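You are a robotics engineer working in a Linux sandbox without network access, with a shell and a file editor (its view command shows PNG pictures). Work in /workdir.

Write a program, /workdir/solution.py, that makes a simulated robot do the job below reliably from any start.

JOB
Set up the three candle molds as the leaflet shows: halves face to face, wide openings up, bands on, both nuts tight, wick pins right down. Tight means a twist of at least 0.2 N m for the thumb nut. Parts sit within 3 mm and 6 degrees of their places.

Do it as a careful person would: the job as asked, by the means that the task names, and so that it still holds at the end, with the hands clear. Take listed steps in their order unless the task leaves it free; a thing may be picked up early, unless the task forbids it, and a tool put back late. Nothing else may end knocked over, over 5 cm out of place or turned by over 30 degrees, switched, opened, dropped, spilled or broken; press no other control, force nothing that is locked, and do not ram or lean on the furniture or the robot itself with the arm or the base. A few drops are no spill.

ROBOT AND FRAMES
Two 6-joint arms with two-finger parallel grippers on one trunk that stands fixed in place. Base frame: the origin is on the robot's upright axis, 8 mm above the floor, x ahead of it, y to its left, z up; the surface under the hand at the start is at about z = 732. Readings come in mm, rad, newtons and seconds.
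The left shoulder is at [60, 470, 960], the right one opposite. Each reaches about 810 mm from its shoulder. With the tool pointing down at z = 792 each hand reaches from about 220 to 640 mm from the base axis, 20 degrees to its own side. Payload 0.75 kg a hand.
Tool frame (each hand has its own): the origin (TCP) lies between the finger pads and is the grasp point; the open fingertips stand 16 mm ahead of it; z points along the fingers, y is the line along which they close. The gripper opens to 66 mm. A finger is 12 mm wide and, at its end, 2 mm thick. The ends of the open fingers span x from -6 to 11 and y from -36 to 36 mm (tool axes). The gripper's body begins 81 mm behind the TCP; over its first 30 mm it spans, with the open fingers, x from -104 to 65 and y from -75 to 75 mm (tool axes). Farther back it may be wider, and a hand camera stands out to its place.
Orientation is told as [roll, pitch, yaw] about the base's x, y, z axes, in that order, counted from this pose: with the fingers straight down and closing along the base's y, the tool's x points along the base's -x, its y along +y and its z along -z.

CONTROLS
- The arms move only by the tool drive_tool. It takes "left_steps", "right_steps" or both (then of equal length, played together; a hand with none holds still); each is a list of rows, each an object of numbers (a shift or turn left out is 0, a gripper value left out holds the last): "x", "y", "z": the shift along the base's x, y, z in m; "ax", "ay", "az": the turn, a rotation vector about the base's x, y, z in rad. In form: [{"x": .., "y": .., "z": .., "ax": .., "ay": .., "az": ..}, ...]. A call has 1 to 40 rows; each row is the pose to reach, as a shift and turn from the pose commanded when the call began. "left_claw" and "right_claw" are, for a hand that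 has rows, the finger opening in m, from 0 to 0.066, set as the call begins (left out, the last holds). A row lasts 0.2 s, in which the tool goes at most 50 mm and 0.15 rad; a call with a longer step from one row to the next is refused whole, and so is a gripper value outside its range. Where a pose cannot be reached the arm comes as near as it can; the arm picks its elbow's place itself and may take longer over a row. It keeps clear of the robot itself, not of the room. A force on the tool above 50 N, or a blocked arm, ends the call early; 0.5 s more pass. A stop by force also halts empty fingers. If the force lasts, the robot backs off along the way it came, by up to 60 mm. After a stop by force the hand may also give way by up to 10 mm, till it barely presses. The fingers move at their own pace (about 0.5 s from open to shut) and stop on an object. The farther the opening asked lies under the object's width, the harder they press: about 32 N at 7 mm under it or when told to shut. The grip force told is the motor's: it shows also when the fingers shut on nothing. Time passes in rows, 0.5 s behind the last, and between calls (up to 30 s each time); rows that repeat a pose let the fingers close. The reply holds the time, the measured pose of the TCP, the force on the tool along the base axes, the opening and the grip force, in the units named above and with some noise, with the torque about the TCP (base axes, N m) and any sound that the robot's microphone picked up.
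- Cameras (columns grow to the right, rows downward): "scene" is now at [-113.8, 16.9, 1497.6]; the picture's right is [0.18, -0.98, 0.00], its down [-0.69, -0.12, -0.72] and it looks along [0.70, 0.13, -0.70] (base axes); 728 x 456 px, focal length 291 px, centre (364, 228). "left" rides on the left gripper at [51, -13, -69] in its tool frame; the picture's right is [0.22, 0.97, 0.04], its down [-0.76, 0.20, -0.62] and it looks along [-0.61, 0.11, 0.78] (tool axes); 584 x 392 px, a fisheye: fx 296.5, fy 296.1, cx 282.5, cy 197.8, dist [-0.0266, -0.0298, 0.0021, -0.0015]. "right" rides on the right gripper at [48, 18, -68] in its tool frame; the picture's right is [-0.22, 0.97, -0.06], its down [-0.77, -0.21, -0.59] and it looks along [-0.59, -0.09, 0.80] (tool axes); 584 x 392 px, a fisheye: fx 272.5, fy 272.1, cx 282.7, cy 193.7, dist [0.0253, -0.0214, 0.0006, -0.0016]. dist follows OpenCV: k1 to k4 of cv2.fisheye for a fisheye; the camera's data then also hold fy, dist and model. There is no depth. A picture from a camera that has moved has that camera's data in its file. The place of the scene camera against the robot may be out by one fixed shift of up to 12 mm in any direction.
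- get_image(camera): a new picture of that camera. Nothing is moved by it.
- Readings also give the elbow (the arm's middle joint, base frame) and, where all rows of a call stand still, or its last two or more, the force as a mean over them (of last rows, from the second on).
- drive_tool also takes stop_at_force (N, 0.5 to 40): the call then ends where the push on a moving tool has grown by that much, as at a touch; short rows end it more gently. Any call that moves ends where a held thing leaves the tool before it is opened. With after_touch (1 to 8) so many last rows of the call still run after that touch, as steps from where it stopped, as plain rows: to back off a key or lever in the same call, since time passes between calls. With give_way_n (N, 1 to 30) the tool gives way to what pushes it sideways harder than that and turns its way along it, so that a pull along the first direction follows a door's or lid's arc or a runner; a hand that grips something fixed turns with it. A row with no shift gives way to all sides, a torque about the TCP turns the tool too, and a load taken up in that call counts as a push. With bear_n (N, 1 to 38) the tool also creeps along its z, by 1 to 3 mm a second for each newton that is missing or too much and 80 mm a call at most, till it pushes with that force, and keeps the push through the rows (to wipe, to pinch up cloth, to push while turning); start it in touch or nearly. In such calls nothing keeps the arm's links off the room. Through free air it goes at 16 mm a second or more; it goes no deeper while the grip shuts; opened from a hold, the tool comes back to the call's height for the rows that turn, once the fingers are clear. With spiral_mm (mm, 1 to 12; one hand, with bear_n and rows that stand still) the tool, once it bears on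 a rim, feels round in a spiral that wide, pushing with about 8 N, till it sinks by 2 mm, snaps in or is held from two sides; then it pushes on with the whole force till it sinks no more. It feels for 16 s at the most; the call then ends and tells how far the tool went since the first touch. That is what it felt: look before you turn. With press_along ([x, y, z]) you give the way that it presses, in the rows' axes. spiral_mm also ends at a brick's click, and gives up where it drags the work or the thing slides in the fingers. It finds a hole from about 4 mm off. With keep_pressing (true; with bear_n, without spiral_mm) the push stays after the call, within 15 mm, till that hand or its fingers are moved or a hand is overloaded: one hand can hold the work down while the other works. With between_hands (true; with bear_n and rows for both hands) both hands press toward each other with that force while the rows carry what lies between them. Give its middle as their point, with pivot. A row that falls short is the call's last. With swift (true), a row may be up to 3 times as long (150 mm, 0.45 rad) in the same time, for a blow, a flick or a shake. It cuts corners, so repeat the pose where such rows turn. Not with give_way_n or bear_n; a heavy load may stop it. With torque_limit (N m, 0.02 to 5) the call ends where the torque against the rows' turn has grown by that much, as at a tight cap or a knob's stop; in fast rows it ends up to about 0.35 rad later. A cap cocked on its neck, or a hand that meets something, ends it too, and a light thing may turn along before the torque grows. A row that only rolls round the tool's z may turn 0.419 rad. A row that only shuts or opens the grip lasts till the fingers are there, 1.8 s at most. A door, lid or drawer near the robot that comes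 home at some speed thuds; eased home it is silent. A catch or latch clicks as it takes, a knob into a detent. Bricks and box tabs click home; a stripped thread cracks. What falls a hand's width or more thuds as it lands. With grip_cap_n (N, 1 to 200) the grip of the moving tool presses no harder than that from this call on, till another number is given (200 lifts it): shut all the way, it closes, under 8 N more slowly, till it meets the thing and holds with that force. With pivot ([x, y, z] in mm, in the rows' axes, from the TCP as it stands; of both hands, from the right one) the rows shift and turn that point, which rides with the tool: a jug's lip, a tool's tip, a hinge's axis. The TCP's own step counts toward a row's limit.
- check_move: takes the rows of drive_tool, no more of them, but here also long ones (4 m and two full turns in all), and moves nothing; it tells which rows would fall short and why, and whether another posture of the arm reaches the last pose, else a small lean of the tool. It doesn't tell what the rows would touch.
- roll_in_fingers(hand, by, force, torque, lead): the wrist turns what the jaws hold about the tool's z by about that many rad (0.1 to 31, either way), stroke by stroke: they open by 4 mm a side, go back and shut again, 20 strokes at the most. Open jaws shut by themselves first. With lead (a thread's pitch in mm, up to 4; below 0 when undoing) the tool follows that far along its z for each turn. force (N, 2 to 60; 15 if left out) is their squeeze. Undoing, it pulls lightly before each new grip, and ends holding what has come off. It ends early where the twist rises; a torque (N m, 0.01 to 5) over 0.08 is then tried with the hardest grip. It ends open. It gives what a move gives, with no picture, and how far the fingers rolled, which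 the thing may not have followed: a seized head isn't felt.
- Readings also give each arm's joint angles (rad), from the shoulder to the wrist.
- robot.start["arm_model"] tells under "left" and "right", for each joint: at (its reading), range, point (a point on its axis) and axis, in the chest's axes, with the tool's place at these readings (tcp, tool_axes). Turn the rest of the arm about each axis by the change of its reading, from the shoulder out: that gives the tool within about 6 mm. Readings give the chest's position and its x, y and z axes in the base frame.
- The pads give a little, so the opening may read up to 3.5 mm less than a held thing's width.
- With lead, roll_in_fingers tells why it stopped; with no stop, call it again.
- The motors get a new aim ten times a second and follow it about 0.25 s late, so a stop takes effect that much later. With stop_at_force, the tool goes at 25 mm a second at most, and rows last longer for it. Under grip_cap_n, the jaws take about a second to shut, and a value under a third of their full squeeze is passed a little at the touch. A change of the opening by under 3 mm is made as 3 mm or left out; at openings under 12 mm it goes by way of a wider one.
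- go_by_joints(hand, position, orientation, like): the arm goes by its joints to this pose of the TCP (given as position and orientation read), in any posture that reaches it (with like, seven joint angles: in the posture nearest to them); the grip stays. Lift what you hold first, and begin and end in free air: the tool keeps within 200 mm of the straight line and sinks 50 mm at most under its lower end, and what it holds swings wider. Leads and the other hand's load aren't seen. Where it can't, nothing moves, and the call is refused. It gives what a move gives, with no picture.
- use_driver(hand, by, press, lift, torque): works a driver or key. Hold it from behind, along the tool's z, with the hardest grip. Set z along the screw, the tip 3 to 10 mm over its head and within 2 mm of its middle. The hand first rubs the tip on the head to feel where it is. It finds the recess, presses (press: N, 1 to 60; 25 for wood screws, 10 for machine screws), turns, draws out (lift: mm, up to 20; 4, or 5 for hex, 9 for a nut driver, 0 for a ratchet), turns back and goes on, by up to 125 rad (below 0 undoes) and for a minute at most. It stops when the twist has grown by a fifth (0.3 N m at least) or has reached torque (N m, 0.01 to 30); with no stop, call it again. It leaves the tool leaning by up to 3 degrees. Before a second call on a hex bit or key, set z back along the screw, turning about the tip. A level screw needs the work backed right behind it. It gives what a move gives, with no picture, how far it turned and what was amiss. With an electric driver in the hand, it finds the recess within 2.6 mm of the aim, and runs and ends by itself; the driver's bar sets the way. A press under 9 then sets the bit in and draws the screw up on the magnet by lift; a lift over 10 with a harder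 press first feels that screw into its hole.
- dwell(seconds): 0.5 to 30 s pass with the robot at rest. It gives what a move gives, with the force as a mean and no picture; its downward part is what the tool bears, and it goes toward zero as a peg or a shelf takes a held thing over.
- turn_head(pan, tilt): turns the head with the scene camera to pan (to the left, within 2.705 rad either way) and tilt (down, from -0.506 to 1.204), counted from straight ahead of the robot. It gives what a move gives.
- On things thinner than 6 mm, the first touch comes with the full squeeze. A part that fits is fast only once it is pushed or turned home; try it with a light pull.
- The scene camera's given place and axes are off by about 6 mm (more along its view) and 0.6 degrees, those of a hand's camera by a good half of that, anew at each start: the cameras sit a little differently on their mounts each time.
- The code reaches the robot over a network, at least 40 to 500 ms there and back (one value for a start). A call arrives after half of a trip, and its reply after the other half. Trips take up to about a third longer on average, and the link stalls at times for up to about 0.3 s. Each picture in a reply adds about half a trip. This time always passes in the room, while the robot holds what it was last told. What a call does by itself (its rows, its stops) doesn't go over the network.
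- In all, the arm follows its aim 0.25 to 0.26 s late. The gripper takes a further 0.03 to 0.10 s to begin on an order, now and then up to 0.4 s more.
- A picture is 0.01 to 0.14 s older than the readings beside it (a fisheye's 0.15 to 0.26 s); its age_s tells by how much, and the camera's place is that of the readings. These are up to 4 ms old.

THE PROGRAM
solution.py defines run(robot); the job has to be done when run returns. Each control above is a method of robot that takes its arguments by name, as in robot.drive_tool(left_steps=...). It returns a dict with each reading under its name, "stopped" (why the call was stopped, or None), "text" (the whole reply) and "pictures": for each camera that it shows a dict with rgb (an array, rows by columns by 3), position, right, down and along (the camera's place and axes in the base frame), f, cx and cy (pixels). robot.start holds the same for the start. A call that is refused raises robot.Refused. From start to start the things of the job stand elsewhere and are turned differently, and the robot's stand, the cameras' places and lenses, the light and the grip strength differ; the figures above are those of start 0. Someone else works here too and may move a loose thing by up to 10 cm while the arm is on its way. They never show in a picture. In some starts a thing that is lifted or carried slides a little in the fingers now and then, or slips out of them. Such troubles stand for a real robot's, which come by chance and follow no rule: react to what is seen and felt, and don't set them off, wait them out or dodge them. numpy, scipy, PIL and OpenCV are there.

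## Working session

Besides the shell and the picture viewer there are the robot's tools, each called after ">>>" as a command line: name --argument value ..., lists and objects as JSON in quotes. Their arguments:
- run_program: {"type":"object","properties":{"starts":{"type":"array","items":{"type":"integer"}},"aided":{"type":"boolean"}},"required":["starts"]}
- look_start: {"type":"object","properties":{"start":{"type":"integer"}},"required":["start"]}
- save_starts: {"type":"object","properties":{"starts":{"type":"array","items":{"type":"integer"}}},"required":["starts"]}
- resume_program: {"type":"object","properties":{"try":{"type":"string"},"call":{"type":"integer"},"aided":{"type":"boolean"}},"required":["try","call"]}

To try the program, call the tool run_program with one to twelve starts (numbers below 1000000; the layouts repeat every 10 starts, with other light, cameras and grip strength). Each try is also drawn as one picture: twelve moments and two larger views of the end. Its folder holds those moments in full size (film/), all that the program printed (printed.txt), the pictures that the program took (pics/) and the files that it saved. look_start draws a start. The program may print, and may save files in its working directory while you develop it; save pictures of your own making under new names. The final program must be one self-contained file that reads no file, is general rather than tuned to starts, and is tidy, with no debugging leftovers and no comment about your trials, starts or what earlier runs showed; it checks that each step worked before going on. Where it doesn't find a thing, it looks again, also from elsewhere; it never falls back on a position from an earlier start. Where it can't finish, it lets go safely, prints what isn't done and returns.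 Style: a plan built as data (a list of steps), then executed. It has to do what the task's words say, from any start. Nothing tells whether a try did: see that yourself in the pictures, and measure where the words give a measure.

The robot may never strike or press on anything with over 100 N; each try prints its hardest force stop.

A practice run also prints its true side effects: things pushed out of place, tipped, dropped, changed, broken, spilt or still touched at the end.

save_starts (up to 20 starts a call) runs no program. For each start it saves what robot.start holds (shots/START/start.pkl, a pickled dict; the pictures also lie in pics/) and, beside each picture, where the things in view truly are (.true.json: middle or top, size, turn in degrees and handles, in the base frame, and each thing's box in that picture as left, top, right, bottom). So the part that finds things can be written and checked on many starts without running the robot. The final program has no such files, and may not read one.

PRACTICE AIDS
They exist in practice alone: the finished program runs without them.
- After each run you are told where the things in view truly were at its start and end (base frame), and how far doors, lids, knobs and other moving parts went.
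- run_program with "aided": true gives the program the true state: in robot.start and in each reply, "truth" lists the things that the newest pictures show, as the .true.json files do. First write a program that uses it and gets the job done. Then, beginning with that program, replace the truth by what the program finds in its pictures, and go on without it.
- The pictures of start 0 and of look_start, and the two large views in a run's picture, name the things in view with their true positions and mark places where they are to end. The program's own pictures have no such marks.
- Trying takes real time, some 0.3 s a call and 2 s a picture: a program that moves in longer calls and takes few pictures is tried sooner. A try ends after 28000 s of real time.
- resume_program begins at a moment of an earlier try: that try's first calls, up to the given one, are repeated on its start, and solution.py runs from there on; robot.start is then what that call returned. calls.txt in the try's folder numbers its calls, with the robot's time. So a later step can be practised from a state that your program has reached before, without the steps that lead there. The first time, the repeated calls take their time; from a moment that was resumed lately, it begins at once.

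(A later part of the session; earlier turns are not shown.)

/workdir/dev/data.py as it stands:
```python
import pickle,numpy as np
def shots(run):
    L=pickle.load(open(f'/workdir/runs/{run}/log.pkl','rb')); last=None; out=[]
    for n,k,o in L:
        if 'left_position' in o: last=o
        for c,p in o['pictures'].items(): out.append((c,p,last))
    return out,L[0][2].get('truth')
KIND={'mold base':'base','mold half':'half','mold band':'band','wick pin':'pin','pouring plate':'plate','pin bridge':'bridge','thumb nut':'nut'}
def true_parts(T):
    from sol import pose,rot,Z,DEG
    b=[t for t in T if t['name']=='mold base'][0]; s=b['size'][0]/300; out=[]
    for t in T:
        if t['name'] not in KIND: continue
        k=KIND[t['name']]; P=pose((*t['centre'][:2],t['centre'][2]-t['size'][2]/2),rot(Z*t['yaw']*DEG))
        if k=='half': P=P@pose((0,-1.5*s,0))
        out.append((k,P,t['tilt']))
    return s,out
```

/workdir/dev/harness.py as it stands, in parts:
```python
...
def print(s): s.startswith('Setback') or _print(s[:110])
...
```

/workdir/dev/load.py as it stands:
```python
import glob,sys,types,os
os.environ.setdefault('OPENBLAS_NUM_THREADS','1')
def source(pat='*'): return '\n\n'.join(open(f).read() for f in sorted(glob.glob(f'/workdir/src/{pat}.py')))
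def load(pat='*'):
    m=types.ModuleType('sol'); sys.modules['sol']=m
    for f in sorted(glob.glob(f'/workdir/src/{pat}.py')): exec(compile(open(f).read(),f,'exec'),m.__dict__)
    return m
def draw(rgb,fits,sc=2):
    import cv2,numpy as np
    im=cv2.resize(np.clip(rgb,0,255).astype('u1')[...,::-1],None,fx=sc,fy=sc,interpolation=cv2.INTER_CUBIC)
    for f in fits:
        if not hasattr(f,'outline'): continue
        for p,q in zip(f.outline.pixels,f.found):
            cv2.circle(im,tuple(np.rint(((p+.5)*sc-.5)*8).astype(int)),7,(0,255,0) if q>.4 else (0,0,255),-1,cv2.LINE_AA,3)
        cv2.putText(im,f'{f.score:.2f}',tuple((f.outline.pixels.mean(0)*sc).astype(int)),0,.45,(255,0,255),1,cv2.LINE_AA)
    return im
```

```bash
cd /workdir && sed -n 1,330p src/j_job.py
```

```text
# --------------------------------------------------------------------------
# The steps of the job
# --------------------------------------------------------------------------

# A part's place on the base: where its origin goes, its heading, the height at which it first meets the other parts,
# and how far beside its place it hovers, enters, and is pushed at the end.
Seat = namedtuple("Seat", "name place yaw entry beside", defaults=[(0, 0, 0)])
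HOVER, SEAT_MM, SEAT_ANGLE = 12, 3, 6 * DEG
LIGHT_GRIP, HARD_GRIP = 10, 200
# Twists (N m) as read at the wrist, whose own friction makes up about 0.05 of them.
SNUG_TWIST, LEAST_TWIST, TIGHT_TWIST = 0.18, 0.28, 0.35
BASE_WEIGHT, STUD_GRIP = 11.5, 110


@lru_cache(None)
def column(x, y):
    return block((-x, -y, -200), (x, y, 200))


def strength(reach, wrist_reach):
    """How many newtons a hand can lift with its fingers and its wrist that far out from the shoulder."""
    return (13400 - 16 * wrist_reach) / reach - 3


def best_tilt(T, scale, enough):
    """How many newtons the arms can lift at the base's studs, and the tilted pose that shares the load to that end."""
    options = []
    for degrees in sorted(range(-18, 19, 3), key=abs):
        P = T @ turned(np.eye(4), degrees * DEG * Y, np.sign(degrees) * 150 * scale * X)
        studs = apply(P, scale * np.array([(x, 0, STUD_GRIP) for x in STUDS]))[:, :2]
        shares = norm(studs[::-1] - apply(P, 12 * Z)[:2], axis=1) / norm(studs[1] - studs[0])
        reaches = norm(studs - ((60, 470), (60, -470)), axis=1)
        options.append((min(*(strength(reaches, reaches - 140) / shares), enough), P))
    return max(options, key=lambda option: option[0])


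class Job(Hands):
    failed_lifts = 0

    def survey(self):
        """Find the hand cameras' mounts and the parts."""
        self.call("turn_head", pan=0.1, tilt=0.85)
        view = self.overview()
        for arm in self.arms:
            shots = [(View(self.robot.start["pictures"][arm.side]), self.robot.start[arm.side + "_gripper_width"]),
                     (self.picture(arm.side), arm.opening)]
            arm.camera.value = find_mount(shots, arm.camera.value)
            A = adjoint(inverse(arm.camera.value))
            arm.camera.loosen(A @ spread(0.4, 0.3) @ A.T)
        for name in ("plate", "bridge", "base"):
            if not self.loose(name):
                self.discover(view, self.head, name)
        self.find_base()
        self.middle = self.base.middle()[1]
        self.find_leaflet()
        self.sweep(LOOSE_KINDS)
        self.find_pin_block()

    def find_base(self):
        """Its y is to point away from the robot."""
        self.search_for("base")
        self.base = self.loose("base")[0]
        if self.base.pose()[0, 1] < 0:
            self.base.relabel(rot(np.pi * Z))

    def find_leaflet(self):
        """The leaflet is the white card that leans back behind the base."""
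        behind = apply(inverse(self.base.pose()), GRID)[..., 1] > 55
        white = GRID[ndimage.binary_opening((self.table_tones()[..., 2] > 0.25) & behind, iterations=2)]
        if len(white) > 100:
            R = max(turns(Z, *range(-20, 21)), key=lambda R: (white @ R[:, 0] < (white @ R[:, 0]).min() + 14).sum())
            x, y, _ = (white @ R).T
            ends = y[x < x.min() + 30].min() - 8, y[x < x.min() + 30].max() + 8
            corners = [(x.min() + back, end, self.kit.table + z) for end in ends
                       for back, z in ((-6, 0), (150, 0), (75, 330), (150, 330))]
            self.walls = [Solid(corners @ R.T)]
            note('leaflet', self.walls[0].corners[[0, 4], :2])  # DEV

    def find_pin_block(self):
        pins = sorted((part.middle() for part in self.loose("pin") if part.trust > 1), key=lambda p: p[1])
        if len(pins) > 1:
            along = unit((pins[-1] - pins[0]) * (1, 1, 0))
            row = np.linspace(pins[0] - 22 * along, pins[-1] + 22 * along, 40) * (1, 1, 0) + (self.kit.table + 33) * Z
            self.pin_block = balls(np.vstack([row + aside * np.cross(Z, along) for aside in (-17, 0, 17)]), 0)

    def wood(self):
        """Points on the wooden boards and rests, with the piece of its rest that the plate may hide."""
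        wood = GRID[self.table_tones()[..., 0] > 0.06] + (self.kit.table + 10) * Z
        for part in self.loose("nut") + self.loose("band"):
            wood = wood[norm(wood - part.middle(), axis=1) > part.shape.high[0] + 20]
        for plate in self.loose("plate"):
            wood = np.vstack([wood, apply(plate.pose(), plate.shape.points * (0.4, 1.4, 0))])
        return wood

    def footprint_gap(self, poses, points):
        """How near the base in any of these poses comes to the points, as seen from above."""
        footprint = column(*self.base.shape.high[:2].round())
        return min(footprint.placed(T).distance(points[:, :3]).min(initial=99) for T in poses)

    def working_place(self, wood):
        """Where the base is to stand: close to the robot, where both hands reach it from above."""
        places = [pose((x, y, self.kit.table), rot(-np.pi / 2 * Z)) for x in (264, 254) for y in (15, 35, -5)]
        return max(places, key=lambda T: min(self.footprint_gap([T], wood), 15))

    def base_lies_flat(self):
        return apply(self.base.pose(), self.base.shape.corners * (1, 1, 0))[:, 2].max() < self.kit.table + 4

    def base_within_reach(self):
        T = self.base.pose()
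        return self.base_lies_flat() and abs(T[0, 3] - 259) < 17 and abs(T[1, 3] - 15) < 35 and angle(T[:3, 1], X) < 5 * DEG

    def lifting_place(self, wood, others):
        """Where to slide the base so that the arms can lift it, and the parts that are in the way."""
        start, need = self.base.pose(), BASE_WEIGHT + 2 + 2 * self.failed_lifts
        bother = 1 / (1 + 3 * self.failed_lifts)
        clouds = [wood] + [part.cloud() for part in others] + [np.linspace(*wall.corners[[0, 4]]) for wall in self.walls]
        margins = [min(self.footprint_gap([start], cloud) - 1, 3 + 7 * bother) for cloud in clouds]
        best = best_tilt(start, self.kit.scale, need)[0] + 0.4 * bother, start, []
        for size in np.geomspace(1, 0.1, 1500):
            T = (start if size > 0.5 else best[1]) @ exp(size * chance.normal(0, (45, 45, 0, 0, 0, 0.3)))
            step = log(inverse(start) @ T)
            merit = best_tilt(T, self.kit.scale, need)[0] - bother * (norm(step[:2]) + 150 * abs(step[5])) / 300
            if merit > best[0]:
                met = [self.footprint_gap(between(start, T, 4), cloud) < margin for cloud, margin in zip(clouds, margins)]
                blocking = list(itertools.compress(others, met[1:]))
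                merit -= 1.5 * bother * len(blocking)
                if len(blocking) == sum(met) and merit > best[0]:
                    best = merit, T, blocking
        note('  lifting place', best[0], log(inverse(start) @ best[1]) * (1, 1, 0, 0, 0, 57), [p.name for p in best[2]])  # DEV
        return best[1:]

    def bring_base(self):
        """Clear the working place and carry the base there; where it is too heavy to lift, first slide it nearer."""
        slid = False
        for arm in filter(self.held, self.arms):
            self.put_away(arm)
        for _ in range(12):
            if self.base_within_reach():
                return
            self.find_lost()
            wood, others = self.wood(), [part for part in self.loose() if part is not self.base]
            goal = self.working_place(wood)
            place, blocking = (self.base.pose(), []) if slid or not self.base_lies_flat() else self.lifting_place(wood, others)
            blocking += [part for part in others if self.footprint_gap([goal], part.cloud()) < 20
                         or self.footprint_gap([goal], part.middle()[None]) < (80 if part.name == "bridge" else 55)
                         or part.name == "half" and self.footprint_gap(between(place, goal, 9)[1:], part.cloud()) < 25]
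            if blocking:
                self.set_aside(blocking[0], Solid(np.vstack([column(215, 95).placed(T).corners for T in (goal, place)])))
            elif np.allclose(place, self.base.pose()):
                Carrying(self, self.base_way(goal, others), (STUD_GRIP,), BASE_WEIGHT).run()
            else:
                Carrying(self, between(self.base.pose(), place, 3), (50, 85, STUD_GRIP), BASE_WEIGHT / 3).run()
                slid = True
        raise Trouble("the base doesn't get to its working place")

    def base_way(self, goal, others):
        """The poses through which the base is carried: tilted toward the weaker arm at first, and just high enough."""
        start = self.base.pose()
        stops = between(best_tilt(start, self.kit.scale, 1.6 * BASE_WEIGHT)[1], goal, 5)
        top = max([30] + [part.cloud()[:, 2].max() - self.kit.table for part in others
                          if self.footprint_gap(between(start, goal, 9), part.cloud()) < 25])
        lows = [apply(T, self.base.shape.corners)[:, 2].min() - self.kit.table for T in stops]
        note('  tilt', angle(stops[0][:3, 2], Z) / DEG, 'top', top)  # DEV
        return ([start, shifted(stops[0], 12 * Z)] + [shifted(T, (top + 28 - low) * Z) for T, low in zip(stops, lows)]
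                + [shifted(goal, 5 * Z)])

    def look_at_base(self):
        """Look at it with each free hand's camera; gives what was made out of it and of the parts that it bears."""
        seen = set()
        for arm in self.free_arms(self.base.middle()):
            points = apply(self.base.pose(), np.array([(x, 0, 70) for x in SOCKETS]))
            if self.face([arm], points, 250, 50, Y, self.parts):
                seen |= self.made_out(self.look(arm, self.base)[1])
        return seen

    def made_out(self, fits):
        return {part for part in [self.base] + self.seated() if part in fits and fits[part].good()}

    def seat_pose(self, seat):
        return pose(self.kit.scale * np.array(seat.place), rot(seat.yaw * DEG * Z))

    def occupant(self, seat):
        return next((part for part in self.seated() if part.seat == seat), None)

    def sits_in(self, part, seat):
        """Whether the part's top is where the seat wants it; a nut may be farther down its stud."""
        T, handling = inverse(self.seat_pose(seat)) @ part.seen_from(self.base)[0], HANDLING[part.name]
        tops = self.kit.scale * np.array(handling.keys) + part.shape.high[2] * Z
        floor = (-np.inf, -np.inf, 0 if part.name == "nut" and T[2, 3] > -12 else -np.inf)
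        miss = min(norm(np.maximum(apply(T, tops) - tops @ R.T, floor), axis=1).max() for R in handling.alike)
        note('  sits', part.name, apply(T, tops) - tops, rotvec(T[:3, :3]) / DEG)  # DEV
        return miss < SEAT_MM and angle(T[:3, 2], Z) < SEAT_ANGLE

    def confirm(self, part, arm=None):
        """Make sure by eye that a part sits in its seat; if it doesn't, it counts as loose again."""
        for slope in (None, 55, 35)[arm is None:]:
            if slope:
                part.shake(2, 3, apply(part.pose(), part.shape.high[2] * Z))
                points = apply(part.pose(), part.shape.points[part.shape.points[:, 2] > part.shape.high[2] - 15][::6])
                arm = self.face(self.free_arms(part.middle()), points, max(170, 1.6 * part.shape.high[0]), slope,
                                ignoring=[part])
            fit = arm and self.look(arm, part)[1].get(part)
            if fit and fit.good() and self.sits_in(part, part.seat):
                return True
        part.unseat()
        return False

    def allow_for_play(self):
        """The base may have been nudged, and each part may lie anywhere within the play of its seat."""
        self.base.shake((1, 1, 0.1), (0.02, 0.02, 0.3), self.base.pose()[:3, 3])
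        for part in self.seated():
            if part.name != "nut":
                part.value = self.seat_pose(part.seat)
                part.renew(0 * part.own(), spread(*HANDLING[part.name].play))

    def strays(self):
        """The loose parts that lie on the base or against it."""
        over = block(self.base.shape.low, self.base.shape.high + 99 * Z).placed(self.base.pose())
        return [part for part in self.loose() if part is not self.base and part.trust > 0
                and over.distance(part.cloud()[:, :3]).min() < 3]

    def fit(self, seat):
        """Fetch a part and put it in its seat."""
        goal = self.base.pose() @ self.seat_pose(seat)
        arm = next((arm for arm in self.arms if self.held(arm)), None)
        if arm and self.held(arm).name != seat.name:
            arm = self.put_away(arm)
        if arm is None:
            for part in self.strays():
                if part not in self.parts or not self.inspect(part):
                    continue
                if part.name == seat.name and self.sits_in(part, seat):
                    part.attach(self.base)
                    part.seat = seat
                    return
                if part.name != "pin" and (part.name != seat.name or norm((part.pose() - goal)[:2, 3]) > 25):
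                    self.set_aside(part, None)
            arm = self.fetch(seat.name, goal, seat.entry * self.kit.scale + HOVER)
        checkpoint(self, 'holding')  # DEV
        (PinInsertion if seat.name == "pin" else Insertion)(self, arm, seat).run()

    def run_down(self, seat):
        Screwing(self, seat).run_down()

    def touch_down(self, seat):
        Screwing(self, seat).turn_till(SNUG_TWIST, back=1.2)

    def tighten(self, seat):
        Screwing(self, seat).turn_till(TIGHT_TWIST)

    def recover(self, step, setbacks):
        """Take stock after a step went wrong; after every second time the hand begins afresh."""
        for arm in self.arms:
            if not self.held(arm):
                self.set_fingers({arm: max(arm.opening + SPARE_OPENING, 30)}, grip_cap_n=HARD_GRIP)
            elif not self.check_load(arm) or setbacks % 2 == 0:
                self.put_away(arm)
        if self.base is None:
            return
        for doubt in (4, 40):
            self.base.shake((doubt, doubt, 0.1), (0.02, 0.02, doubt / 5), self.base.pose()[:3, 3])
            seen = self.look_at_base()
            if any(KINDS[part.name].count == 1 for part in seen):
                break
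        else:
            if not self.seated():
                self.drop(self.base)
                self.find_base()
        for part in self.seated(step.seat.name) if step.seat and step.seat.name in ("half", "band") else ():
            if part not in seen:
                self.confirm(part)
        self.find_lost()

    def withdraw(self):
        """Leave nothing in the fingers and take both hands away."""
        for way_out in (self.put_away, self.put_anyhow):
            for arm in filter(self.held, self.arms):
                with suppress(Trouble):
                    way_out(arm)
        for arm in sorted(self.arms, key=lambda arm: -arm.pose()[2, 3]):
            with suppress(Trouble):
                self.park(arm)


class Carrying:
    """Moving the base through some poses with both hands, which hold its studs and bear that many newtons."""

    def __init__(self, job, way, heights, load):
        self.job, self.way, self.load = job, way, load
        self.grips = {arm: self.best_grip(arm, x, heights) for arm, x in zip(job.arms, STUDS)}

    def best_grip(self, arm, x, heights):
        """Of the grips that do for the whole way, the one that leaves the arm the most strength."""
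        room, best = Room(self.job, [self.job.base]), (0, None)
        for grip in grips([(x, 0, z) for z in heights], range(0, 360, 10), 8, range(30, 80, 7), depth=8, ways=[1]):
            tools = [grip.tool(T, self.job.kit.scale, 0) for T in self.way]
            reaches = [norm((backed(tools[1], mm)[:3, 3] - arm.shoulder)[:2]) for mm in (0, arm.hand)]
            rating = (max(strength(*reaches), 1) * heights[0] / grip.point[2]
                      * ramp(arm.path_slack([arm.joints(T) for T in tools]), 0, 0.12))
            if rating > best[0]:
                path = [arm.joints(P) for T0, T1 in zip(tools, tools[1:]) for P in between(T0, T1, 3)]
                rating *= ramp(min(room.rate(arm, tools[0], 30, 0), room.rate(arm, tools[-1], 30, 0)), 0, 0.5)
                rating *= ramp(min(room.gap(arm, q, open_hand(8)) for q in path), 0, 15) * (arm.path_slack(path) > 0.05)
                best = max(best, (rating, grip), key=lambda pair: pair[0])
        note('  stud grip', arm.side, best[0], best[1] and (best[1].tool(self.way[0], 1)[:3, 2].round(2).tolist(), best[1].point[2]))  # DEV
        if best[1] is None:
            raise Trouble("the base's studs can't be reached")
        return best[1]

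    def tools(self, T):
        return {arm: grip.tool(T, self.job.kit.scale, 0) for arm, grip in self.grips.items()}

    def take(self):
        job, base = self.job, self.job.base
        for arm, T in self.tools(base.pose()).items():
            job.travel(arm, backed(T, BACK_OFF), 40)
        for arm in job.arms:
            fit = job.look(arm, base)[1].get(base)
            if fit and not fit.good():
                raise Trouble("the base isn't where it was")
        for arm, T in self.tools(base.pose()).items():
            job.reach_in(arm, T)
        job.set_fingers(dict.fromkeys(job.arms, 0))

    def go(self, T):
        job, tools = self.job, self.tools(T)
        for _ in range(3):
            if min(arm.opening for arm in job.arms) < 3:
                raise Trouble("a stud isn't in the fingers")
            count = int(max(norm((arm.pose() - tools[arm])[:3, 3]) for arm in job.arms) / 10) + 2
```

```bash
cd /workdir && sed -n 330,570p src/j_job.py; cat dev/harness.py dev/main.py
```

```text
            count = int(max(norm((arm.pose() - tools[arm])[:3, 3]) for arm in job.arms) / 10) + 2
            job.move({arm: [arm.joints(P) for P in between(arm.pose(), tools[arm], count)[1:]] for arm in job.arms})
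            note('  carry', *[arm.pose()[:3, 3] - tools[arm][:3, 3] for arm in job.arms], *[arm.trim[1] * 1000 for arm in job.arms])  # DEV
            if max((tools[arm] - arm.pose())[2, 3] for arm in job.arms) < 7:
                return
        job.failed_lifts += 1
        raise Trouble("the base is too heavy this far out")

    def leave(self, T):
        """Let the base down at T, or else straight down onto whatever is under it."""
        job, tools = self.job, self.tools(self.way[-1] if T is None else T)
        if T is None:
            left, right = (apply(arm.pose(), TIP - 8 * Z) for arm in job.arms)
            T = pose((left + right) / 2, rot(heading(right - left) * Z))
            tools = {arm: shifted(arm.pose(), (tools[arm] - arm.pose())[2, 3] * Z) for arm in job.arms}
            job.base.rest_at(shifted(T, (job.kit.table + 10 - T[2, 3]) * Z), 20, 6, fallen=True)
        elif T is self.way[0]:
            job.base.shake((8, 8, 0.2), (0.05, 0.05, 3), T[:3, 3])
        else:
            job.base.rest_at(T, 8, 3)
        for arm in job.arms:
            arm.load, arm.trim = 0, np.zeros(6)
        with suppress(Trouble):
            job.play({arm: np.linspace(arm.command, arm.commands([arm.joints(tools[arm])])[0], 12) for arm in job.arms})
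        job.set_fingers(dict.fromkeys(job.arms, 40))
        job.move({arm: arm.line(arm.pose(), backed(arm.pose(), BACK_OFF)) for arm in job.arms})

    def run(self):
        job, end = self.job, self.way[0]
        self.take()
        correction = (job.base.pose() - self.way[0])[:3, 3]
        try:
            for arm in job.arms:
                arm.load = self.load / 2
            for T, share in zip(self.way[1:], np.linspace(1, 0, len(self.way) - 1)):
                if norm((T - self.way[0])[:2, 3]) > 20:
                    end = None
                self.go(shifted(T, share * correction))
            end = shifted(T, (job.kit.table - T[2, 3]) * Z)
        finally:
            self.leave(end)
        if not job.look_at_base():
            raise Trouble("the base isn't where it was put")


class Insertion:
    """Putting the held part into its seat. Places are told from the seat, along the axes of the part that guides it."""

    GUIDE, SURE, DEEP, PRESS, PECKS = "base", 0.6, 3, 4, 12

    def __init__(self, job, arm, seat):
        self.job, self.arm, self.seat, self.part = job, arm, seat, job.held(arm)
        self.entry = seat.entry * job.kit.scale
        self.keys = job.kit.scale * np.array(HANDLING[seat.name].keys)
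        self.guide = (job.seated(self.GUIDE) + [job.base])[0]
        self.check_load()
        job.allow_for_play()
        goal = job.base.pose() @ job.seat_pose(seat)
        self.part.relabel((inverse(job.best_turn(arm, goal, self.entry + HOVER)) @ goal)[:3, :3])
        self.goal = inverse(self.guide.pose()) @ goal

    def tool(self, *offset):
        """The tool pose that puts the part that far from its seat."""
        return self.guide.pose() @ shifted(self.goal, offset) @ inverse(self.part.value)

    def offsets(self):
        return apply(self.part.seen_from(self.guide)[0], self.keys) - apply(self.goal, self.keys)

    def height(self):
        return self.offsets()[:, 2].mean()

    def doubt(self):
        """The key point that is least well known against the guide: how badly, along which way, and where it is."""
        T, J = self.part.seen_from(self.guide)
        R, doubts = self.part.pose()[:3, :3], []
        for key in self.keys:
            K = (R @ np.c_[np.eye(3), -skew(key)] @ J)[:2]
            values, vectors = np.linalg.eigh(K @ self.job.belief.cov @ K.T)
            doubts.append((np.sqrt(values[1]), np.r_[vectors[:, 1], 0], apply(self.part.pose(), key)))
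        return max(doubts, key=lambda doubt: doubt[0])

    def check_load(self):
        if not self.job.check_load(self.arm):
            raise Trouble(f"the {self.part.name} isn't in the fingers as it should be")

    def sight(self, within):
        """Look with the hand's own camera, then with the other hand's till the part's place is well known."""
        job, other = self.job, self.job.other(self.arm)
        self.check_load()
        for _ in range(2):
            doubt, blind, key = self.doubt()
            note('  doubt', doubt, blind[:2], 'at', self.offsets())  # DEV
            points = key - HOVER / 2 * Z + np.array([(0, 0, 5), (0, 0, -3)])
            if doubt < within or not job.face([other], points, 170, 30, blind, [self.part]):
                break
            job.look(other, self.part)
        if job.base in job.fits and not job.made_out(job.fits):
            raise Trouble("the base isn't where it was")
        if norm(other.pose()[:3, 3] - self.part.middle()) < 330:
            job.park(other)

    def sink(self, x, y):
        """Go down in short pushes as far as the part goes; gives the height that is left."""
        while True:
            height = min(self.height(), self.entry)
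            push = 6 if height > self.entry - 4 else 12
            self.job.glide(self.arm, self.tool(x, y, max(height - push, -self.PRESS)), push / 3, gain=0)
            note('  sink', self.offsets())  # DEV
            if self.height() > height - 3 or self.height() < 2:
                return self.height()

    def enter(self):
        """Aim and go down; where the part lands on a rim, lift it and aim again."""
        job, arm, part = self.job, self.arm, self.part
        hover, aside, _ = self.seat.beside
        job.travel(arm, self.tool(0, hover, self.entry + HOVER))
        for attempt in range(self.PECKS):
            if attempt % 2 == 0:
                self.sight(self.SURE)
            x, y = chance.normal(0, min(0.1 * attempt, 0.6), 2)
            job.settle(arm, self.tool(x, y + aside, self.entry + 4), apply(part.value, self.keys))
            note('  settled', self.offsets(), 'attempt', attempt + 1)  # DEV
            if self.sink(x, y + aside) < self.DEEP:
                return
            job.glide(arm, self.tool(x, y + aside, self.entry + 6), 4)
            part.shake(0.3, 1, arm.pose()[:3, 3])
        raise Trouble(f"the {part.name} doesn't go in")

    def finish(self):
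        job, arm = self.job, self.arm
        _, aside, home = self.seat.beside
        if home != aside:
            job.glide(arm, self.tool(0, aside, 3), 2, gain=0)
            job.glide(arm, self.tool(0, home, 3), 2, gain=0)
        job.glide(arm, self.tool(0, home, -self.PRESS), 2, gain=0)
        note('  home', self.offsets())  # DEV
        job.let_go(arm, job.base)

    def run(self):
        job, part = self.job, self.part
        self.enter()
        self.finish()
        part.seat = self.seat
        if not job.confirm(part, self.arm):
            raise Trouble(f"the {part.name} doesn't sit right")


class PinInsertion(Insertion):
    GUIDE, SURE, PRESS, PECKS = "bridge", 0.5, 0, 20


class Screwing:
    """Turning a nut on its stud, stroke by stroke."""

    PITCH, STROKE = 1.25, 5.2

    def __init__(self, job, seat):
        self.job, self.nut = job, job.occupant(seat)
        self.grip = HANDLING["nut"].fitting[0]
        self.arm = job.free_arms(self.nut.middle())[0]
        job.park(job.other(self.arm))
        job.travel(self.arm, backed(self.arm.forward(self.posture()), BACK_OFF), self.grip.width + SPARE_OPENING)
        self.look()

    def height(self):
        return self.nut.value[2, 3] - BRIDGE_TOP * self.job.kit.scale

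    def posture(self):
        """The joint angles at which a stroke begins."""
        scale = self.job.kit.scale
        T = self.job.base.pose() @ pose((scale * self.nut.seat.place[0], 0, scale * BRIDGE_TOP + max(self.height(), 0)))
        return np.r_[self.arm.joints(self.grip.tool(T, scale))[:5], -self.STROKE / 2]

    def look(self):
        self.nut.shake((0.1, 0.1, 0.4), 0.3)
        self.job.base.shake((1, 1, 0.1), (0.02, 0.02, 1), self.nut.middle())
        self.job.look(self.arm, self.nut)
        note('  nut', self.height(), 'base', self.job.base.pose()[:2, 3], heading(self.job.base.pose()[:, 0]) / DEG)  # DEV

    def grasp(self, force):
        job, arm = self.job, self.arm
        job.play({arm: [arm.command - (self.STROKE / 2 + arm.angles()[5]) * np.eye(6)[5]]})
        job.settle(arm, arm.forward(self.posture()), within=1.5)
        job.set_fingers({arm: 0}, 7, grip_cap_n=force)

    def release(self):
        self.job.set_fingers({self.arm: self.grip.width + SPARE_OPENING}, grip_cap_n=HARD_GRIP)
        self.look()

    def turn(self, by):
        arm, before = self.arm, self.arm.reading[5]
        self.job.play({arm: [arm.command + by * np.eye(6)[5]] * 2})
        self.nut.value = shifted(self.nut.value, (before - arm.reading[5]) / (2 * np.pi) * self.PITCH * Z)
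        note(f'  turned {arm.reading[5] - before:.3f} lag {arm.command[5] - arm.reading[5]:.3f} twist {arm.twist:.2f} open {arm.opening}')  # DEV

    def leave(self):
        self.job.glide(self.arm, backed(self.arm.pose(), BACK_OFF), 8)

    def run_down(self):
        """Stop just over the bridge: pressing on one end alone would lever the other end up."""
        stuck = max(self.height() - 2, 3)
        for stroke in range(12):
            left = (self.height() - 0.3) / self.PITCH * 2 * np.pi
            if left < 1 or stroke == 5 and self.height() > stuck:
                break
            self.grasp(LIGHT_GRIP)
            self.turn(min(left, self.STROKE))
            self.release()
        self.leave()
        if self.height() > stuck:
            self.nut.unseat()
        if self.height() > 2:
            raise Trouble("the nut doesn't run down")

    def stroke(self, twist):
        """Turn in steps that shrink as the twist at the wrist nears that much; gives the twist that was reached."""
        arm, twists, reached, step = self.arm, [0, 0], 0, 0.04
        while reached < twist and arm.angles()[5] < self.STROKE / 2:
            self.turn(step)
            twists.append(arm.twist)
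            reached = max(reached, np.mean(twists[-3:]), arm.twist - 0.1)
            if reached > LEAST_TWIST and arm.twist < reached - 0.07:
                break
            step = np.clip(twist - max(twists) - 0.05, 0.03, 0.25) if max(twists) > 0.13 else 0.25
        return reached

    def turn_till(self, twist, back=0):
        """Turn till the twist is that much, or nearly so where the fingers slip; then turn back by some rad."""
        for _ in range(5):
            self.grasp(HARD_GRIP)
            reached = self.stroke(twist)
            done = reached >= min(twist, LEAST_TWIST)
            if done and back:
                self.turn(max(-back, -self.STROKE / 2 - 0.3 - self.arm.angles()[5]))
            self.release()
            if done:
                break
        self.leave()
        if not done or self.height() > 2.5:
            raise Trouble(f"the nut isn't tight: {reached:.2f} N m, {self.height():.1f} mm over the bridge")
# ---- development harness ----
import pickle as _pk, sys as _sys, types as _ty, time as _tm, traceback as _tb, os as _os, base64 as _b64, zlib as _zl
np.set_printoptions(precision=1, suppress=True, linewidth=250, legacy='1.25')
class _Dev: n=0; clock=0; out=None; log=[]; root='.'; pics=True
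_print=print
def print(s): s.startswith('Setback') or _print(s[:110])
def note(*a):
    s=' '.join(f'{x:.2f}' if isinstance(x,(float,np.floating)) else ('['+' '.join(f'{v:.1f}' for v in x.ravel())+']') if isinstance(x,np.ndarray) else str(x) for x in a)
    _print(f'{_Dev.n} {_Dev.clock:.0f}s {s}',file=_Dev.out,flush=True)
def overlay(view,fits,tag,solids=()):
    if not _Dev.pics: return
    sc=2; im=cv2.resize(np.clip(view.rgb,0,255).astype('u1')[...,::-1],None,fx=sc,fy=sc,interpolation=cv2.INTER_CUBIC)
    for s in solids:
        if s.centre[2]>20: cv2.polylines(im,[cv2.convexHull(((view.project(s.corners)+.5)*sc).astype(np.int32))],True,(0,255,255),1)
    for f in fits:
        if not hasattr(f,'outline'): continue
        for p,q in zip(f.outline.pixels,f.found):
            cv2.circle(im,tuple(np.rint(((p+.5)*sc-.5)*8).astype(int).tolist()),7,(0,255,0) if q>.4 else (0,0,255),-1,cv2.LINE_AA,3)
        cv2.putText(im,f'{f.score:.2f}',tuple((f.outline.pixels.max(0)*sc).astype(int).tolist()),0,.5,(255,0,255),1,cv2.LINE_AA)
    cv2.putText(im,f'{_Dev.n} {tag}',(5,20),0,.7,(255,255,255),2)
    cv2.imwrite(f'{_Dev.root}/o{_Dev.n:04d}.jpg',im,[cv2.IMWRITE_JPEG_QUALITY,85])
class _Rec:
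    def __init__(s,r): s.r=r; s.start=r.start; s.Refused=r.Refused; s.keep('start',{},r.start)
    def keep(s,name,k,o):
        _Dev.log.append((name,k,{**o,'pictures':{c:{a:b for a,b in p.items() if a!='rgb'} for c,p in o['pictures'].items()}},_Dev.n))
    def __getattr__(s,name):
        def f(**k):
            o=getattr(s.r,name)(**k); _Dev.n+=1; _Dev.clock=o.get('clock',_Dev.clock); s.keep(name,k,o)
            odd=[l for l in o['text'].split('\n') if l and not l.startswith(('clock','left_','right_','left joints','right joints','chest','head pan','stops so far'))]
            if odd and name!='get_image': note('TEXT',' | '.join(odd)[:400])
            return o
        return f
def _register():
    m=_ty.ModuleType('sol'); m.__dict__.update({k:v for k,v in globals().items() if k!='__name__'})
    for v in list(globals().values()):
        if isinstance(v,type) and v.__module__==Scene.__module__ and v is not Scene: v.__module__='sol'
    Scene.__module__='sol'; _sys.modules['sol']=m
def snapshot(job,focus):
    job.focus=focus; checkpoint(job,None,'l')
def checkpoint(job,tag,p='c'):
    r=job.robot; job.robot=None; sh=job.kit.shapes; job.kit.shapes={}
    try: open(f'{_Dev.root}/{p}{_Dev.n:04d}.ck','wb').write(_zl.compress(_pk.dumps(job)))
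    finally: job.robot=r; job.kit.shapes=sh
    if tag: note('=====',tag,'cpu',round(_tm.process_time()))
class _Stop(BaseException): pass
def begin(job,step,done):
    job.at=PLAN.index(step); checkpoint(job,f'{job.at} {step.title}')
    if job.at==1: note('scale',job.kit.scale*100,'table',job.kit.table,*[f'{p.name}{p.trust}{p.middle()[:2].round().astype(int)}' for p in job.parts])
    if job.at>=_UNTIL: _main(job.robot,job); raise _Stop
def restore(job,done):
    if _STATE:
        r=job.robot; job=_pk.loads(_zl.decompress(_b64.b64decode(_STATE))); job.robot=r; _Dev.n=_CALL; done=set(PLAN[:job.at])
    return job,(set(PLAN)-{PLAN[i] for i in _STEPS} if _STEPS else done)
_run=run
def run(robot):
    _register(); _Dev.out=open('trace.txt','w')
    if _STATE: Job.__init__=lambda s,r: setattr(s,'robot',r)
    try: _run(_Rec(robot)); note('===== returned cpu',round(_tm.process_time()))
    except _Stop: pass
    except Exception: note(_tb.format_exc(limit=-4)); print('CRASH')
    finally: _pk.dump(_Dev.log,open('log.pkl','wb'))
def _main(robot,job): pass
```

```bash
cd /workdir && cat dev/t_plan.py dev/sub.py dev/summ.py dev/rp.py; ls dev
```

```text
"""Planner only: perfect arms and knowledge."""
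import sys,time,pickle,collections,traceback; sys.path.insert(0,'dev')
from load import *; m=load(); from sol import *
from data import *; from truth import things
np.set_printoptions(precision=1,suppress=True,linewidth=220,legacy='1.25')
V='-v' in sys.argv; lines=[]
def note(*a):
    s=' '.join(f'{x:.2f}' if isinstance(x,float) else str(x) for x in a); lines.append(s)
    if V and not s.startswith(('  sink','  settled','  home','  rel','  carry','  width','  rests','  doubt')): print(s)
m.note=note; m.snapshot=m.overlay=m.checkpoint=lambda *a:0
NUTS=[[(435,-160),(312,-270)],[(418,-108),(368,-142)],[(486,-304),(286,-240)],[(481,-257),(400,-303)],[(530,-218),(402,-32)],[(440,-184),(308,-156)],[(520,340),(462,-176)],[(500,-148),(348,-58)],[(588,-214),(494,-248)],[(392,-248),(325,-154)]]
class G:
    score=share=1; extent=500
    def good(s): return True
    def merit(s): return 1
class Mock(Job):
    rows=calls=pics=0
    def call(s,*a,**k): return {'text':'twist','stopped':None,'fingers rolled':1}
    def play(s,c,*a,**k):
        s.calls+=1; s.rows+=max(map(len,c.values()))
        for a,p in c.items(): a.reading=p[-1]-a.sag(p[-1])
    def move(s,paths,openings=None,gain=0):
        s.calls+=1; s.rows+=max(map(len,paths.values()))+1
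        for a,p in paths.items(): a.reading=p[-1]
        for a,o in (openings or {}).items(): a.opening=min(o,66)
    def set_fingers(s,o,*a,**k):
        s.calls+=1; s.rows+=4
        for a,w in o.items(): a.opening=min(w,66) or s.w
    def pick(s,p,h,*a): s.w=h.grip.width*s.kit.scale; super().pick(p,h,*a); s.w=8
    def look(s,arm,focus=None):
        s.pics+=1; s.belief.cov*=0.02; return None,collections.defaultdict(G,{p:G() for p in s.parts})
    def confirm(s,p,a=None): p.value=s.seat_pose(p.seat); return super().confirm(p,a)
    def try_turns(s,*a): return G()
    def discover(s,*a,**k): return {}
    def overview(s): s.park(*s.arms); s.pics+=1; return s.view
    def table_tones(s):
        t=super().table_tones(); t[(t[...,0]<.05)&(t[...,0]>-1)&(GRID[...,0]<600)]=0; return t
for st in [int(a) for a in sys.argv[1:] if a!='-v']:
    L=pickle.load(open(f'runs/005_start{st%10}/log.pkl','rb')); S,_=shots(f'005_start{st%10}'); sc,parts=true_parts(things(st%10))
    class R: start=L[0][2]
    j=Mock(R); j.w=8; z=[P for k,P,_ in parts if k=='base'][0][2,3]; j.kit.value[:2]=sc,z; rng=np.random.default_rng(st); lines.clear()
    parts=[p for p in parts if p[0]!='nut']+[('nut',pose((*n,z)),0) for n in NUTS[st%10]]
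    if st%10==6: parts+=[('pin',shifted([P for k,P,_ in parts if k=='pin'][0],(-7,60,0)),0)]
    for k,P,_ in parts:
        if any(q.name==k and norm(q.value[:3,3]-P[:3,3])<10 for q in j.parts): continue
        p=Part(j.kit,k,P); p.trust=3; j.parts.append(p)
    if st>=10:
        for p in j.parts:
            if p.name in('half','band','nut','bridge'):
                for _ in range(50):
                    T=shifted(p.value,np.r_[rng.uniform(-70,70,2),0])@pose(R=rot(rng.uniform(-1,1)*(.3 if p.name=='bridge' else 3.2)*Z))
                    d=cKDTree(np.vstack([q.cloud()[:,:2] for q in j.parts if q is not p])).query(p.cloud(T)[:,:2])[0].min()
                    if d>(30 if p.name!='half' else 15) and 255<T[0,3]<max(p.value[0,3],500)+1: p.value=T; break
    j.view=View([p for c,p,r in S if c=='scene'][1]); j.head=Frame(j.belief,None,j.view.given,spread(9,.6))
    j.sweep=lambda *a,**k:0; j.picture=lambda c:None; m.find_mount=lambda s,g:g
    t=time.time(); out=[]
    for i,step in enumerate(PLAN[:int(__import__("os").environ.get("N",99))]):
        note('==',step.title); n=len(lines)
        if step.action in (Job.tighten,Job.touch_down,Job.run_down): continue
        try: step.action(j,*[step.seat]*bool(step.seat))
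        except Trouble as e: out.append(f'FAIL[{step.title}: {e}]'); break
        out.append('+'.join(l.split('] ')[1][0].upper()+l.split('rating ')[1][:4].lstrip('0') for l in lines[n:] if l.startswith('pick'))+'!'*sum('route merit' in l for l in lines[n:]))
    print(st,len(j.parts),f'cpu {time.time()-t:.0f} sim {j.rows*.2+j.calls*.8:.0f} pics {j.pics}',*out,flush=True)
if V and step.seat:
    def show(H): return [(h.arm.side[0],round(h.rating,2),int(angle(h.grip.R[:,2],-Z)/DEG+.5),int(heading(h.grip.R[:,2])/DEG),'ab'[int(h.grip.R[2,0]<=0)]) for h in H.values()]
    seat=step.seat; n=seat.name
    print('leaves',show(j.holds(Room(j),n,j.base.pose()@j.seat_pose(seat),seat.entry+12,itertools.product(j.arms,HANDLING[n].fitting))))
    for p in j.loose(n): print(p.middle(),heading(p.pose()[:3,0])/DEG,show(j.takes(p)))
import os; os.chdir('/workdir')
def sub(f,a,b,n=1):
    import glob
    f=glob.glob(f'src/{f}_*.py')[0] if len(f)==1 else f
    s=open(f).read(); assert a in s,(f,a); open(f,'w').write(s.replace(a,b,n))
def between(f,a,b,new):
    import glob
    f=glob.glob(f'src/{f}_*.py')[0] if len(f)==1 else f
    s=open(f).read(); i=s.index(a); j=s.index(b,i+1) if b else len(s); open(f,'w').write(s[:i]+new+s[j:])
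"""summ.py run-prefix : one short block per start"""
import sys,glob,re
for d in sorted(glob.glob(f'/workdir/runs/{sys.argv[1]}*'),key=lambda d:int(d.split('start')[1])):
    try: L=open(d+'/trace.txt').read().split('\n')
    except OSError: print(d,'no trace'); continue
    steps=[]; odd=[]
    for l in L:
        w=l.split()
        m=re.search(r'===== (\d+) ',l)
        if m: steps.append([m[1],'',0,''])
        elif ' pick ' in l and steps: steps[-1][1]+=l.split('] ')[1][0].upper()
        elif ' settled ' in l: steps[-1][2]+=1
        elif ' turned ' in l and int(steps[-1][0])>17: steps[-1][3]='t'+w[7][1:]
        elif ' sits ' in l:
            v=[float(x) for x in re.search(r'\[(.*?)\]',l)[1].split()]
            if max(map(abs,v))>2: odd.append(l)
        elif any(k in l for k in ('SETBACK','TEXT',' lost ','Error','File "')) or ('route merit' in l and float(w[4])<.3): odd.append(l)
        elif ' turns ' in l and float(w[4])-float(w[8])<.04 and float(w[4])>.68: odd.append(l)
    print(d.split('/')[-1],L[-2][:50],'|',' '.join(f'{a}{b}{c if c>1 else ""}{e}' for a,b,c,e in steps))
    for l in odd[:int(sys.argv[2]) if len(sys.argv)>2 else 10]: print('    ',re.sub(r'\s+',' ',l).replace('out of reach, approached as far as the arm can','short')[:150])
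"""helpers: load a checkpoint, pictures of a run by call number"""
import sys,pickle,zlib,glob; sys.path.insert(0,'/workdir/dev')
from load import *; m=load(); from sol import *
from mont import mont
np.set_printoptions(precision=2,suppress=True,linewidth=220,legacy='1.25')
m.note=print; m.snapshot=m.overlay=m.checkpoint=lambda *a:0
def ck(run,n,p='c'): return pickle.loads(zlib.decompress(open(f'/workdir/runs/{run}/{p}{n:04d}.ck','rb').read()))
def logof(run): return pickle.load(open(f'/workdir/runs/{run}/log.pkl','rb'))
def pic(run,n):
    G=[x for x in logof(run) if x[0]=='get_image']; F=[f for f in sorted(glob.glob(f'/workdir/runs/{run}/pics/*.png'),key=lambda f:int(f.split('/')[-1].split('_')[0]))][-len(G):]
    for x,f in zip(G,F):
        if x[3]==n: p=dict(x[2]['pictures'][x[1]['camera']]); assert x[1]['camera'] in f; p['rgb']=cv2.imread(f)[...,::-1]; return p
def upto(j,run,a,b):
    for name,k,r,n in logof(run):
        if a<n<=b and 'left_position' in r:
            for arm in j.arms: arm.read(r)
def plane(p,T,s,o,u,v,ur,vr,k=8,grid=5,gain=1):
    """rectified picture of plane o+a*u+b*v (nominal mm) of a part at T in the camera frame"""
    view=View(p); a=np.arange(ur[0],ur[1],1/k); b=np.arange(vr[1],vr[0],-1/k)
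    P=np.array(o)+a[None,:,None]*np.array(u)+b[:,None,None]*np.array(v)
    im=np.clip(gain*cv2.remap(np.float32(p['rgb']),np.float32(view.project(apply(T,P*s))),None,cv2.INTER_CUBIC),0,255).astype('u1')[...,::-1].copy()
    for x in range(-(-ur[0]//grid)*grid,ur[1],grid):
        for y in range(-(-vr[0]//grid)*grid,vr[1],grid): cv2.circle(im,(int((x-ur[0])*k),int((vr[1]-y)*k)),1,(0,0,255),-1)
        if x%(2*grid)==0: cv2.putText(im,str(x),(int((x-ur[0])*k)-8,12),0,.35,(0,255,255))
    for y in range(-(-vr[0]//grid)*grid,vr[1],grid):
        if y%(2*grid)==0: cv2.putText(im,str(y),(0,int((vr[1]-y)*k)+4),0,.35,(0,255,255))
    return im
ba.py
build.py
cam0.pkl
cam3.pkl
cam5.pkl
cam8.pkl
camba0.pkl
camba3.pkl
camba5.pkl
camba8.pkl
camposes.py
data.py
fingcal.py
fingfit.py
harness.py
kin.py
load.py
main.py
mont.py
ortho.py
rp.py
stiff.py
stiff2.py
stiff3.py
sub.py
summ.py
t_cue.py
t_hand.py
t_plan.py
t_survey.py
top.py
truth.py
x_nut.py
x_probe.py
x_settle.py
xlib.py
```

```bash
cd /workdir && time N=2 python3 dev/t_plan.py -v 4 14 2>&1 | cut -c1-220 | tail -40; grep -v "look\|turns\|found" runs/023_start24/trace.txt | cut -c1-200 | tail -30
```

```text
== find the parts
leaflet [[625.6  70.8]
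 [604.6 470.2]]
== bring the base within reach
  lifting place 10.59 [ 5.8 -6.1  0.   0.   0.  -7.4] []
pick bridge [296.  60. 749.] left rating 1.00 lean 0.00 width 15.95 camera below
put down bridge [416.  688.  736.5]
  lifting place 10.67 [ 5.8 -5.6  0.   0.   0.  -8.1] []
  stud grip left 12.53 ([0.67, 0.19, -0.72], 50.0)
  stud grip right 2.95 ([0.63, 0.46, -0.63], 50.0)
  tilt 18.00 top 89.20
  stud grip left 10.31 ([0.69, 0.1, -0.72], 110.0)
  stud grip right 4.71 ([0.19, 0.89, -0.42], 110.0)
4 17 cpu 12 sim 187 pics 18  L1.00
== find the parts
leaflet [[625.6  70.8]
 [604.6 470.2]]
== bring the base within reach
  lifting place 10.47 [ 5.1 -5.4  0.   0.   0.  -7.2] []
pick bridge [260.2 113.1 749. ] left rating 1.00 lean 0.00 width 15.95 camera below
put down bridge [296.  544.  736.5]
  lifting place 10.55 [ 5.7 -5.8  0.   0.   0.  -7.4] []
  stud grip left 14.16 ([0.78, -0.05, -0.63], 50.0)
  stud grip right 2.95 ([0.63, 0.46, -0.63], 50.0)
  tilt 18.00 top 89.20
  stud grip left 10.48 ([0.6, -0.01, -0.8], 110.0)
  stud grip right 4.50 ([0.18, 0.89, -0.42], 110.0)
14 17 cpu 11 sim 188 pics 18  L1.00
52 154s pick bridge [296.9 57.8 748.4] right rating 0.95 lean 10.00 width 15.89 camera below
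57 166s   width 15.60 of 15.89
59 168s put down bridge [408.0 -304.0 734.5]
63 178s   rests at 1.19 up 1.00
67 186s   lifting place 13.80 [12.1 14.2 0.0 0.0 0.0 -15.9] []
67 186s   stud grip left 0.59 ([0.66, 0.25, -0.71], 50.0)
67 186s   stud grip right 0.35 ([0.64, 0.46, -0.62], 85.0)
77 209s   carry [0.7 0.1 0.6] [2.9 -0.7 -0.2] 0.99 3.98
78 211s   carry [0.1 -1.0 0.5] [0.6 -2.2 -0.2] 2.00 5.12
89 258s   tilt 14.94 top 30
89 258s   stud grip left 0.74 ([0.7, 0.07, -0.71], 118.0)
89 258s   stud grip right 0.65 ([0.66, 0.25, -0.71], 118.0)
99 281s   carry [-1.2 -1.9 -4.4] [0.1 1.3 -16.5] -1.74 -12.99
100 282s   carry [-1.3 -2.9 -4.4] [-0.6 0.5 -16.1] -7.07 -24.99
101 283s   carry [-1.5 -5.1 -2.9] [-1.9 -0.8 -16.9] -10.50 -36.99
104 289s SETBACK the base is too heavy this far out
112 321s ===== 1 bring the base within reach cpu 50
112 321s scale 99.19 table 735.47 plate3[418 178] bridge3[ 411 -302] base3[540 157] half3[434 424] half3[333 484] half3[328 616] pin2[611 -87] pin2[606 -28] pin2[606 -28] band1[553 -22] half3[638 488]
114 327s   lifting place 16 [0.0 0.0 0.0 0.0 0.0 0.0] []
114 327s   tilt 15.00 top 30.04
114 327s   stud grip left 0.77 ([0.71, 0.05, -0.71], 118.0)
114 327s   stud grip right 0.85 ([0.17, 0.85, -0.5], 118.0)
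125 351s   carry [1.0 0.0 1.9] [2.7 -0.3 4.7] 3.14 1.30
126 353s   carry [1.0 -0.9 1.3] [2.3 -0.4 1.9] 1.70 0.39
127 356s   carry [-0.0 -0.5 -0.5] [0.7 0.4 0.3] 0.51 -0.55
128 358s   carry [-1.0 -0.8 0.9] [-1.5 0.0 0.4] 3.69 1.07
129 360s   carry [-0.9 -0.8 0.2] [-1.1 0.1 0.1] 6.80 2.20
130 363s   carry [0.3 -0.5 2.7] [0.6 0.6 0.8] 11.28 3.07
131 364s   carry [-1.5 -1.0 0.9] [-1.3 -0.1 -0.0] 11.17 3.38
140 395s ===== 2 stand the left rear half in the base cpu 53
real	0m24.001s
user	0m23.785s
sys	0m0.128s
```

```bash
cd /workdir && ls runs/023_start24 | head -30; ls runs/023_start24/pics | head; cat dev/mont.py; mkdir -p v; python3 - <<'E'
import cv2,glob
f=sorted(glob.glob('runs/023_start24/pics/*scene.png'))
print(f[:5])
im=cv2.imread(f[1]); cv2.imwrite('v/a.png',cv2.resize(im,None,fx=2,fy=2,interpolation=cv2.INTER_CUBIC))
E
```

```text
c0000.ck
c0026.ck
c0112.ck
c0140.ck
calls.txt
film
film.png
l0009.ck
l0012.ck
l0014.ck
l0016.ck
l0018.ck
l0020.ck
l0022.ck
l0024.ck
l0026.ck
l0031.ck
l0035.ck
l0040.ck
l0042.ck
l0050.ck
l0054.ck
l0059.ck
l0061.ck
l0070.ck
l0071.ck
l0084.ck
l0087.ck
l0092.ck
l0093.ck
000_left.json
000_left.png
000_right.json
000_right.png
000_scene.json
000_scene.png
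005_scene.json
005_scene.png
006_left.json
006_left.png
import cv2,sys,numpy as np
def mont(ims,cols,out,sc=1,rot=False):
    ims=[cv2.imread(i) if isinstance(i,str) else i for i in ims]
    if rot: ims=[i[::-1,::-1] for i in ims]
    ims=[cv2.resize(i,None,fx=sc,fy=sc,interpolation=cv2.INTER_CUBIC if sc>1 else cv2.INTER_AREA) for i in ims]
    H=max(i.shape[0] for i in ims);W=max(i.shape[1] for i in ims)
    ims=[cv2.copyMakeBorder(i,0,H-i.shape[0],0,W-i.shape[1],cv2.BORDER_CONSTANT) for i in ims]
    while len(ims)%cols: ims.append(np.zeros_like(ims[0]))
    cv2.imwrite(out,np.vstack([np.hstack(ims[i:i+cols]) for i in range(0,len(ims),cols)]))
if __name__=='__main__':
    mont(sys.argv[5:],int(sys.argv[2]),sys.argv[1],float(sys.argv[3]),int(sys.argv[4]))
['runs/023_start24/pics/000_scene.png', 'runs/023_start24/pics/005_scene.png', 'runs/023_start24/pics/008_scene.png', 'runs/023_start24/pics/037_scene.png', 'runs/023_start24/pics/043_scene.png']
```

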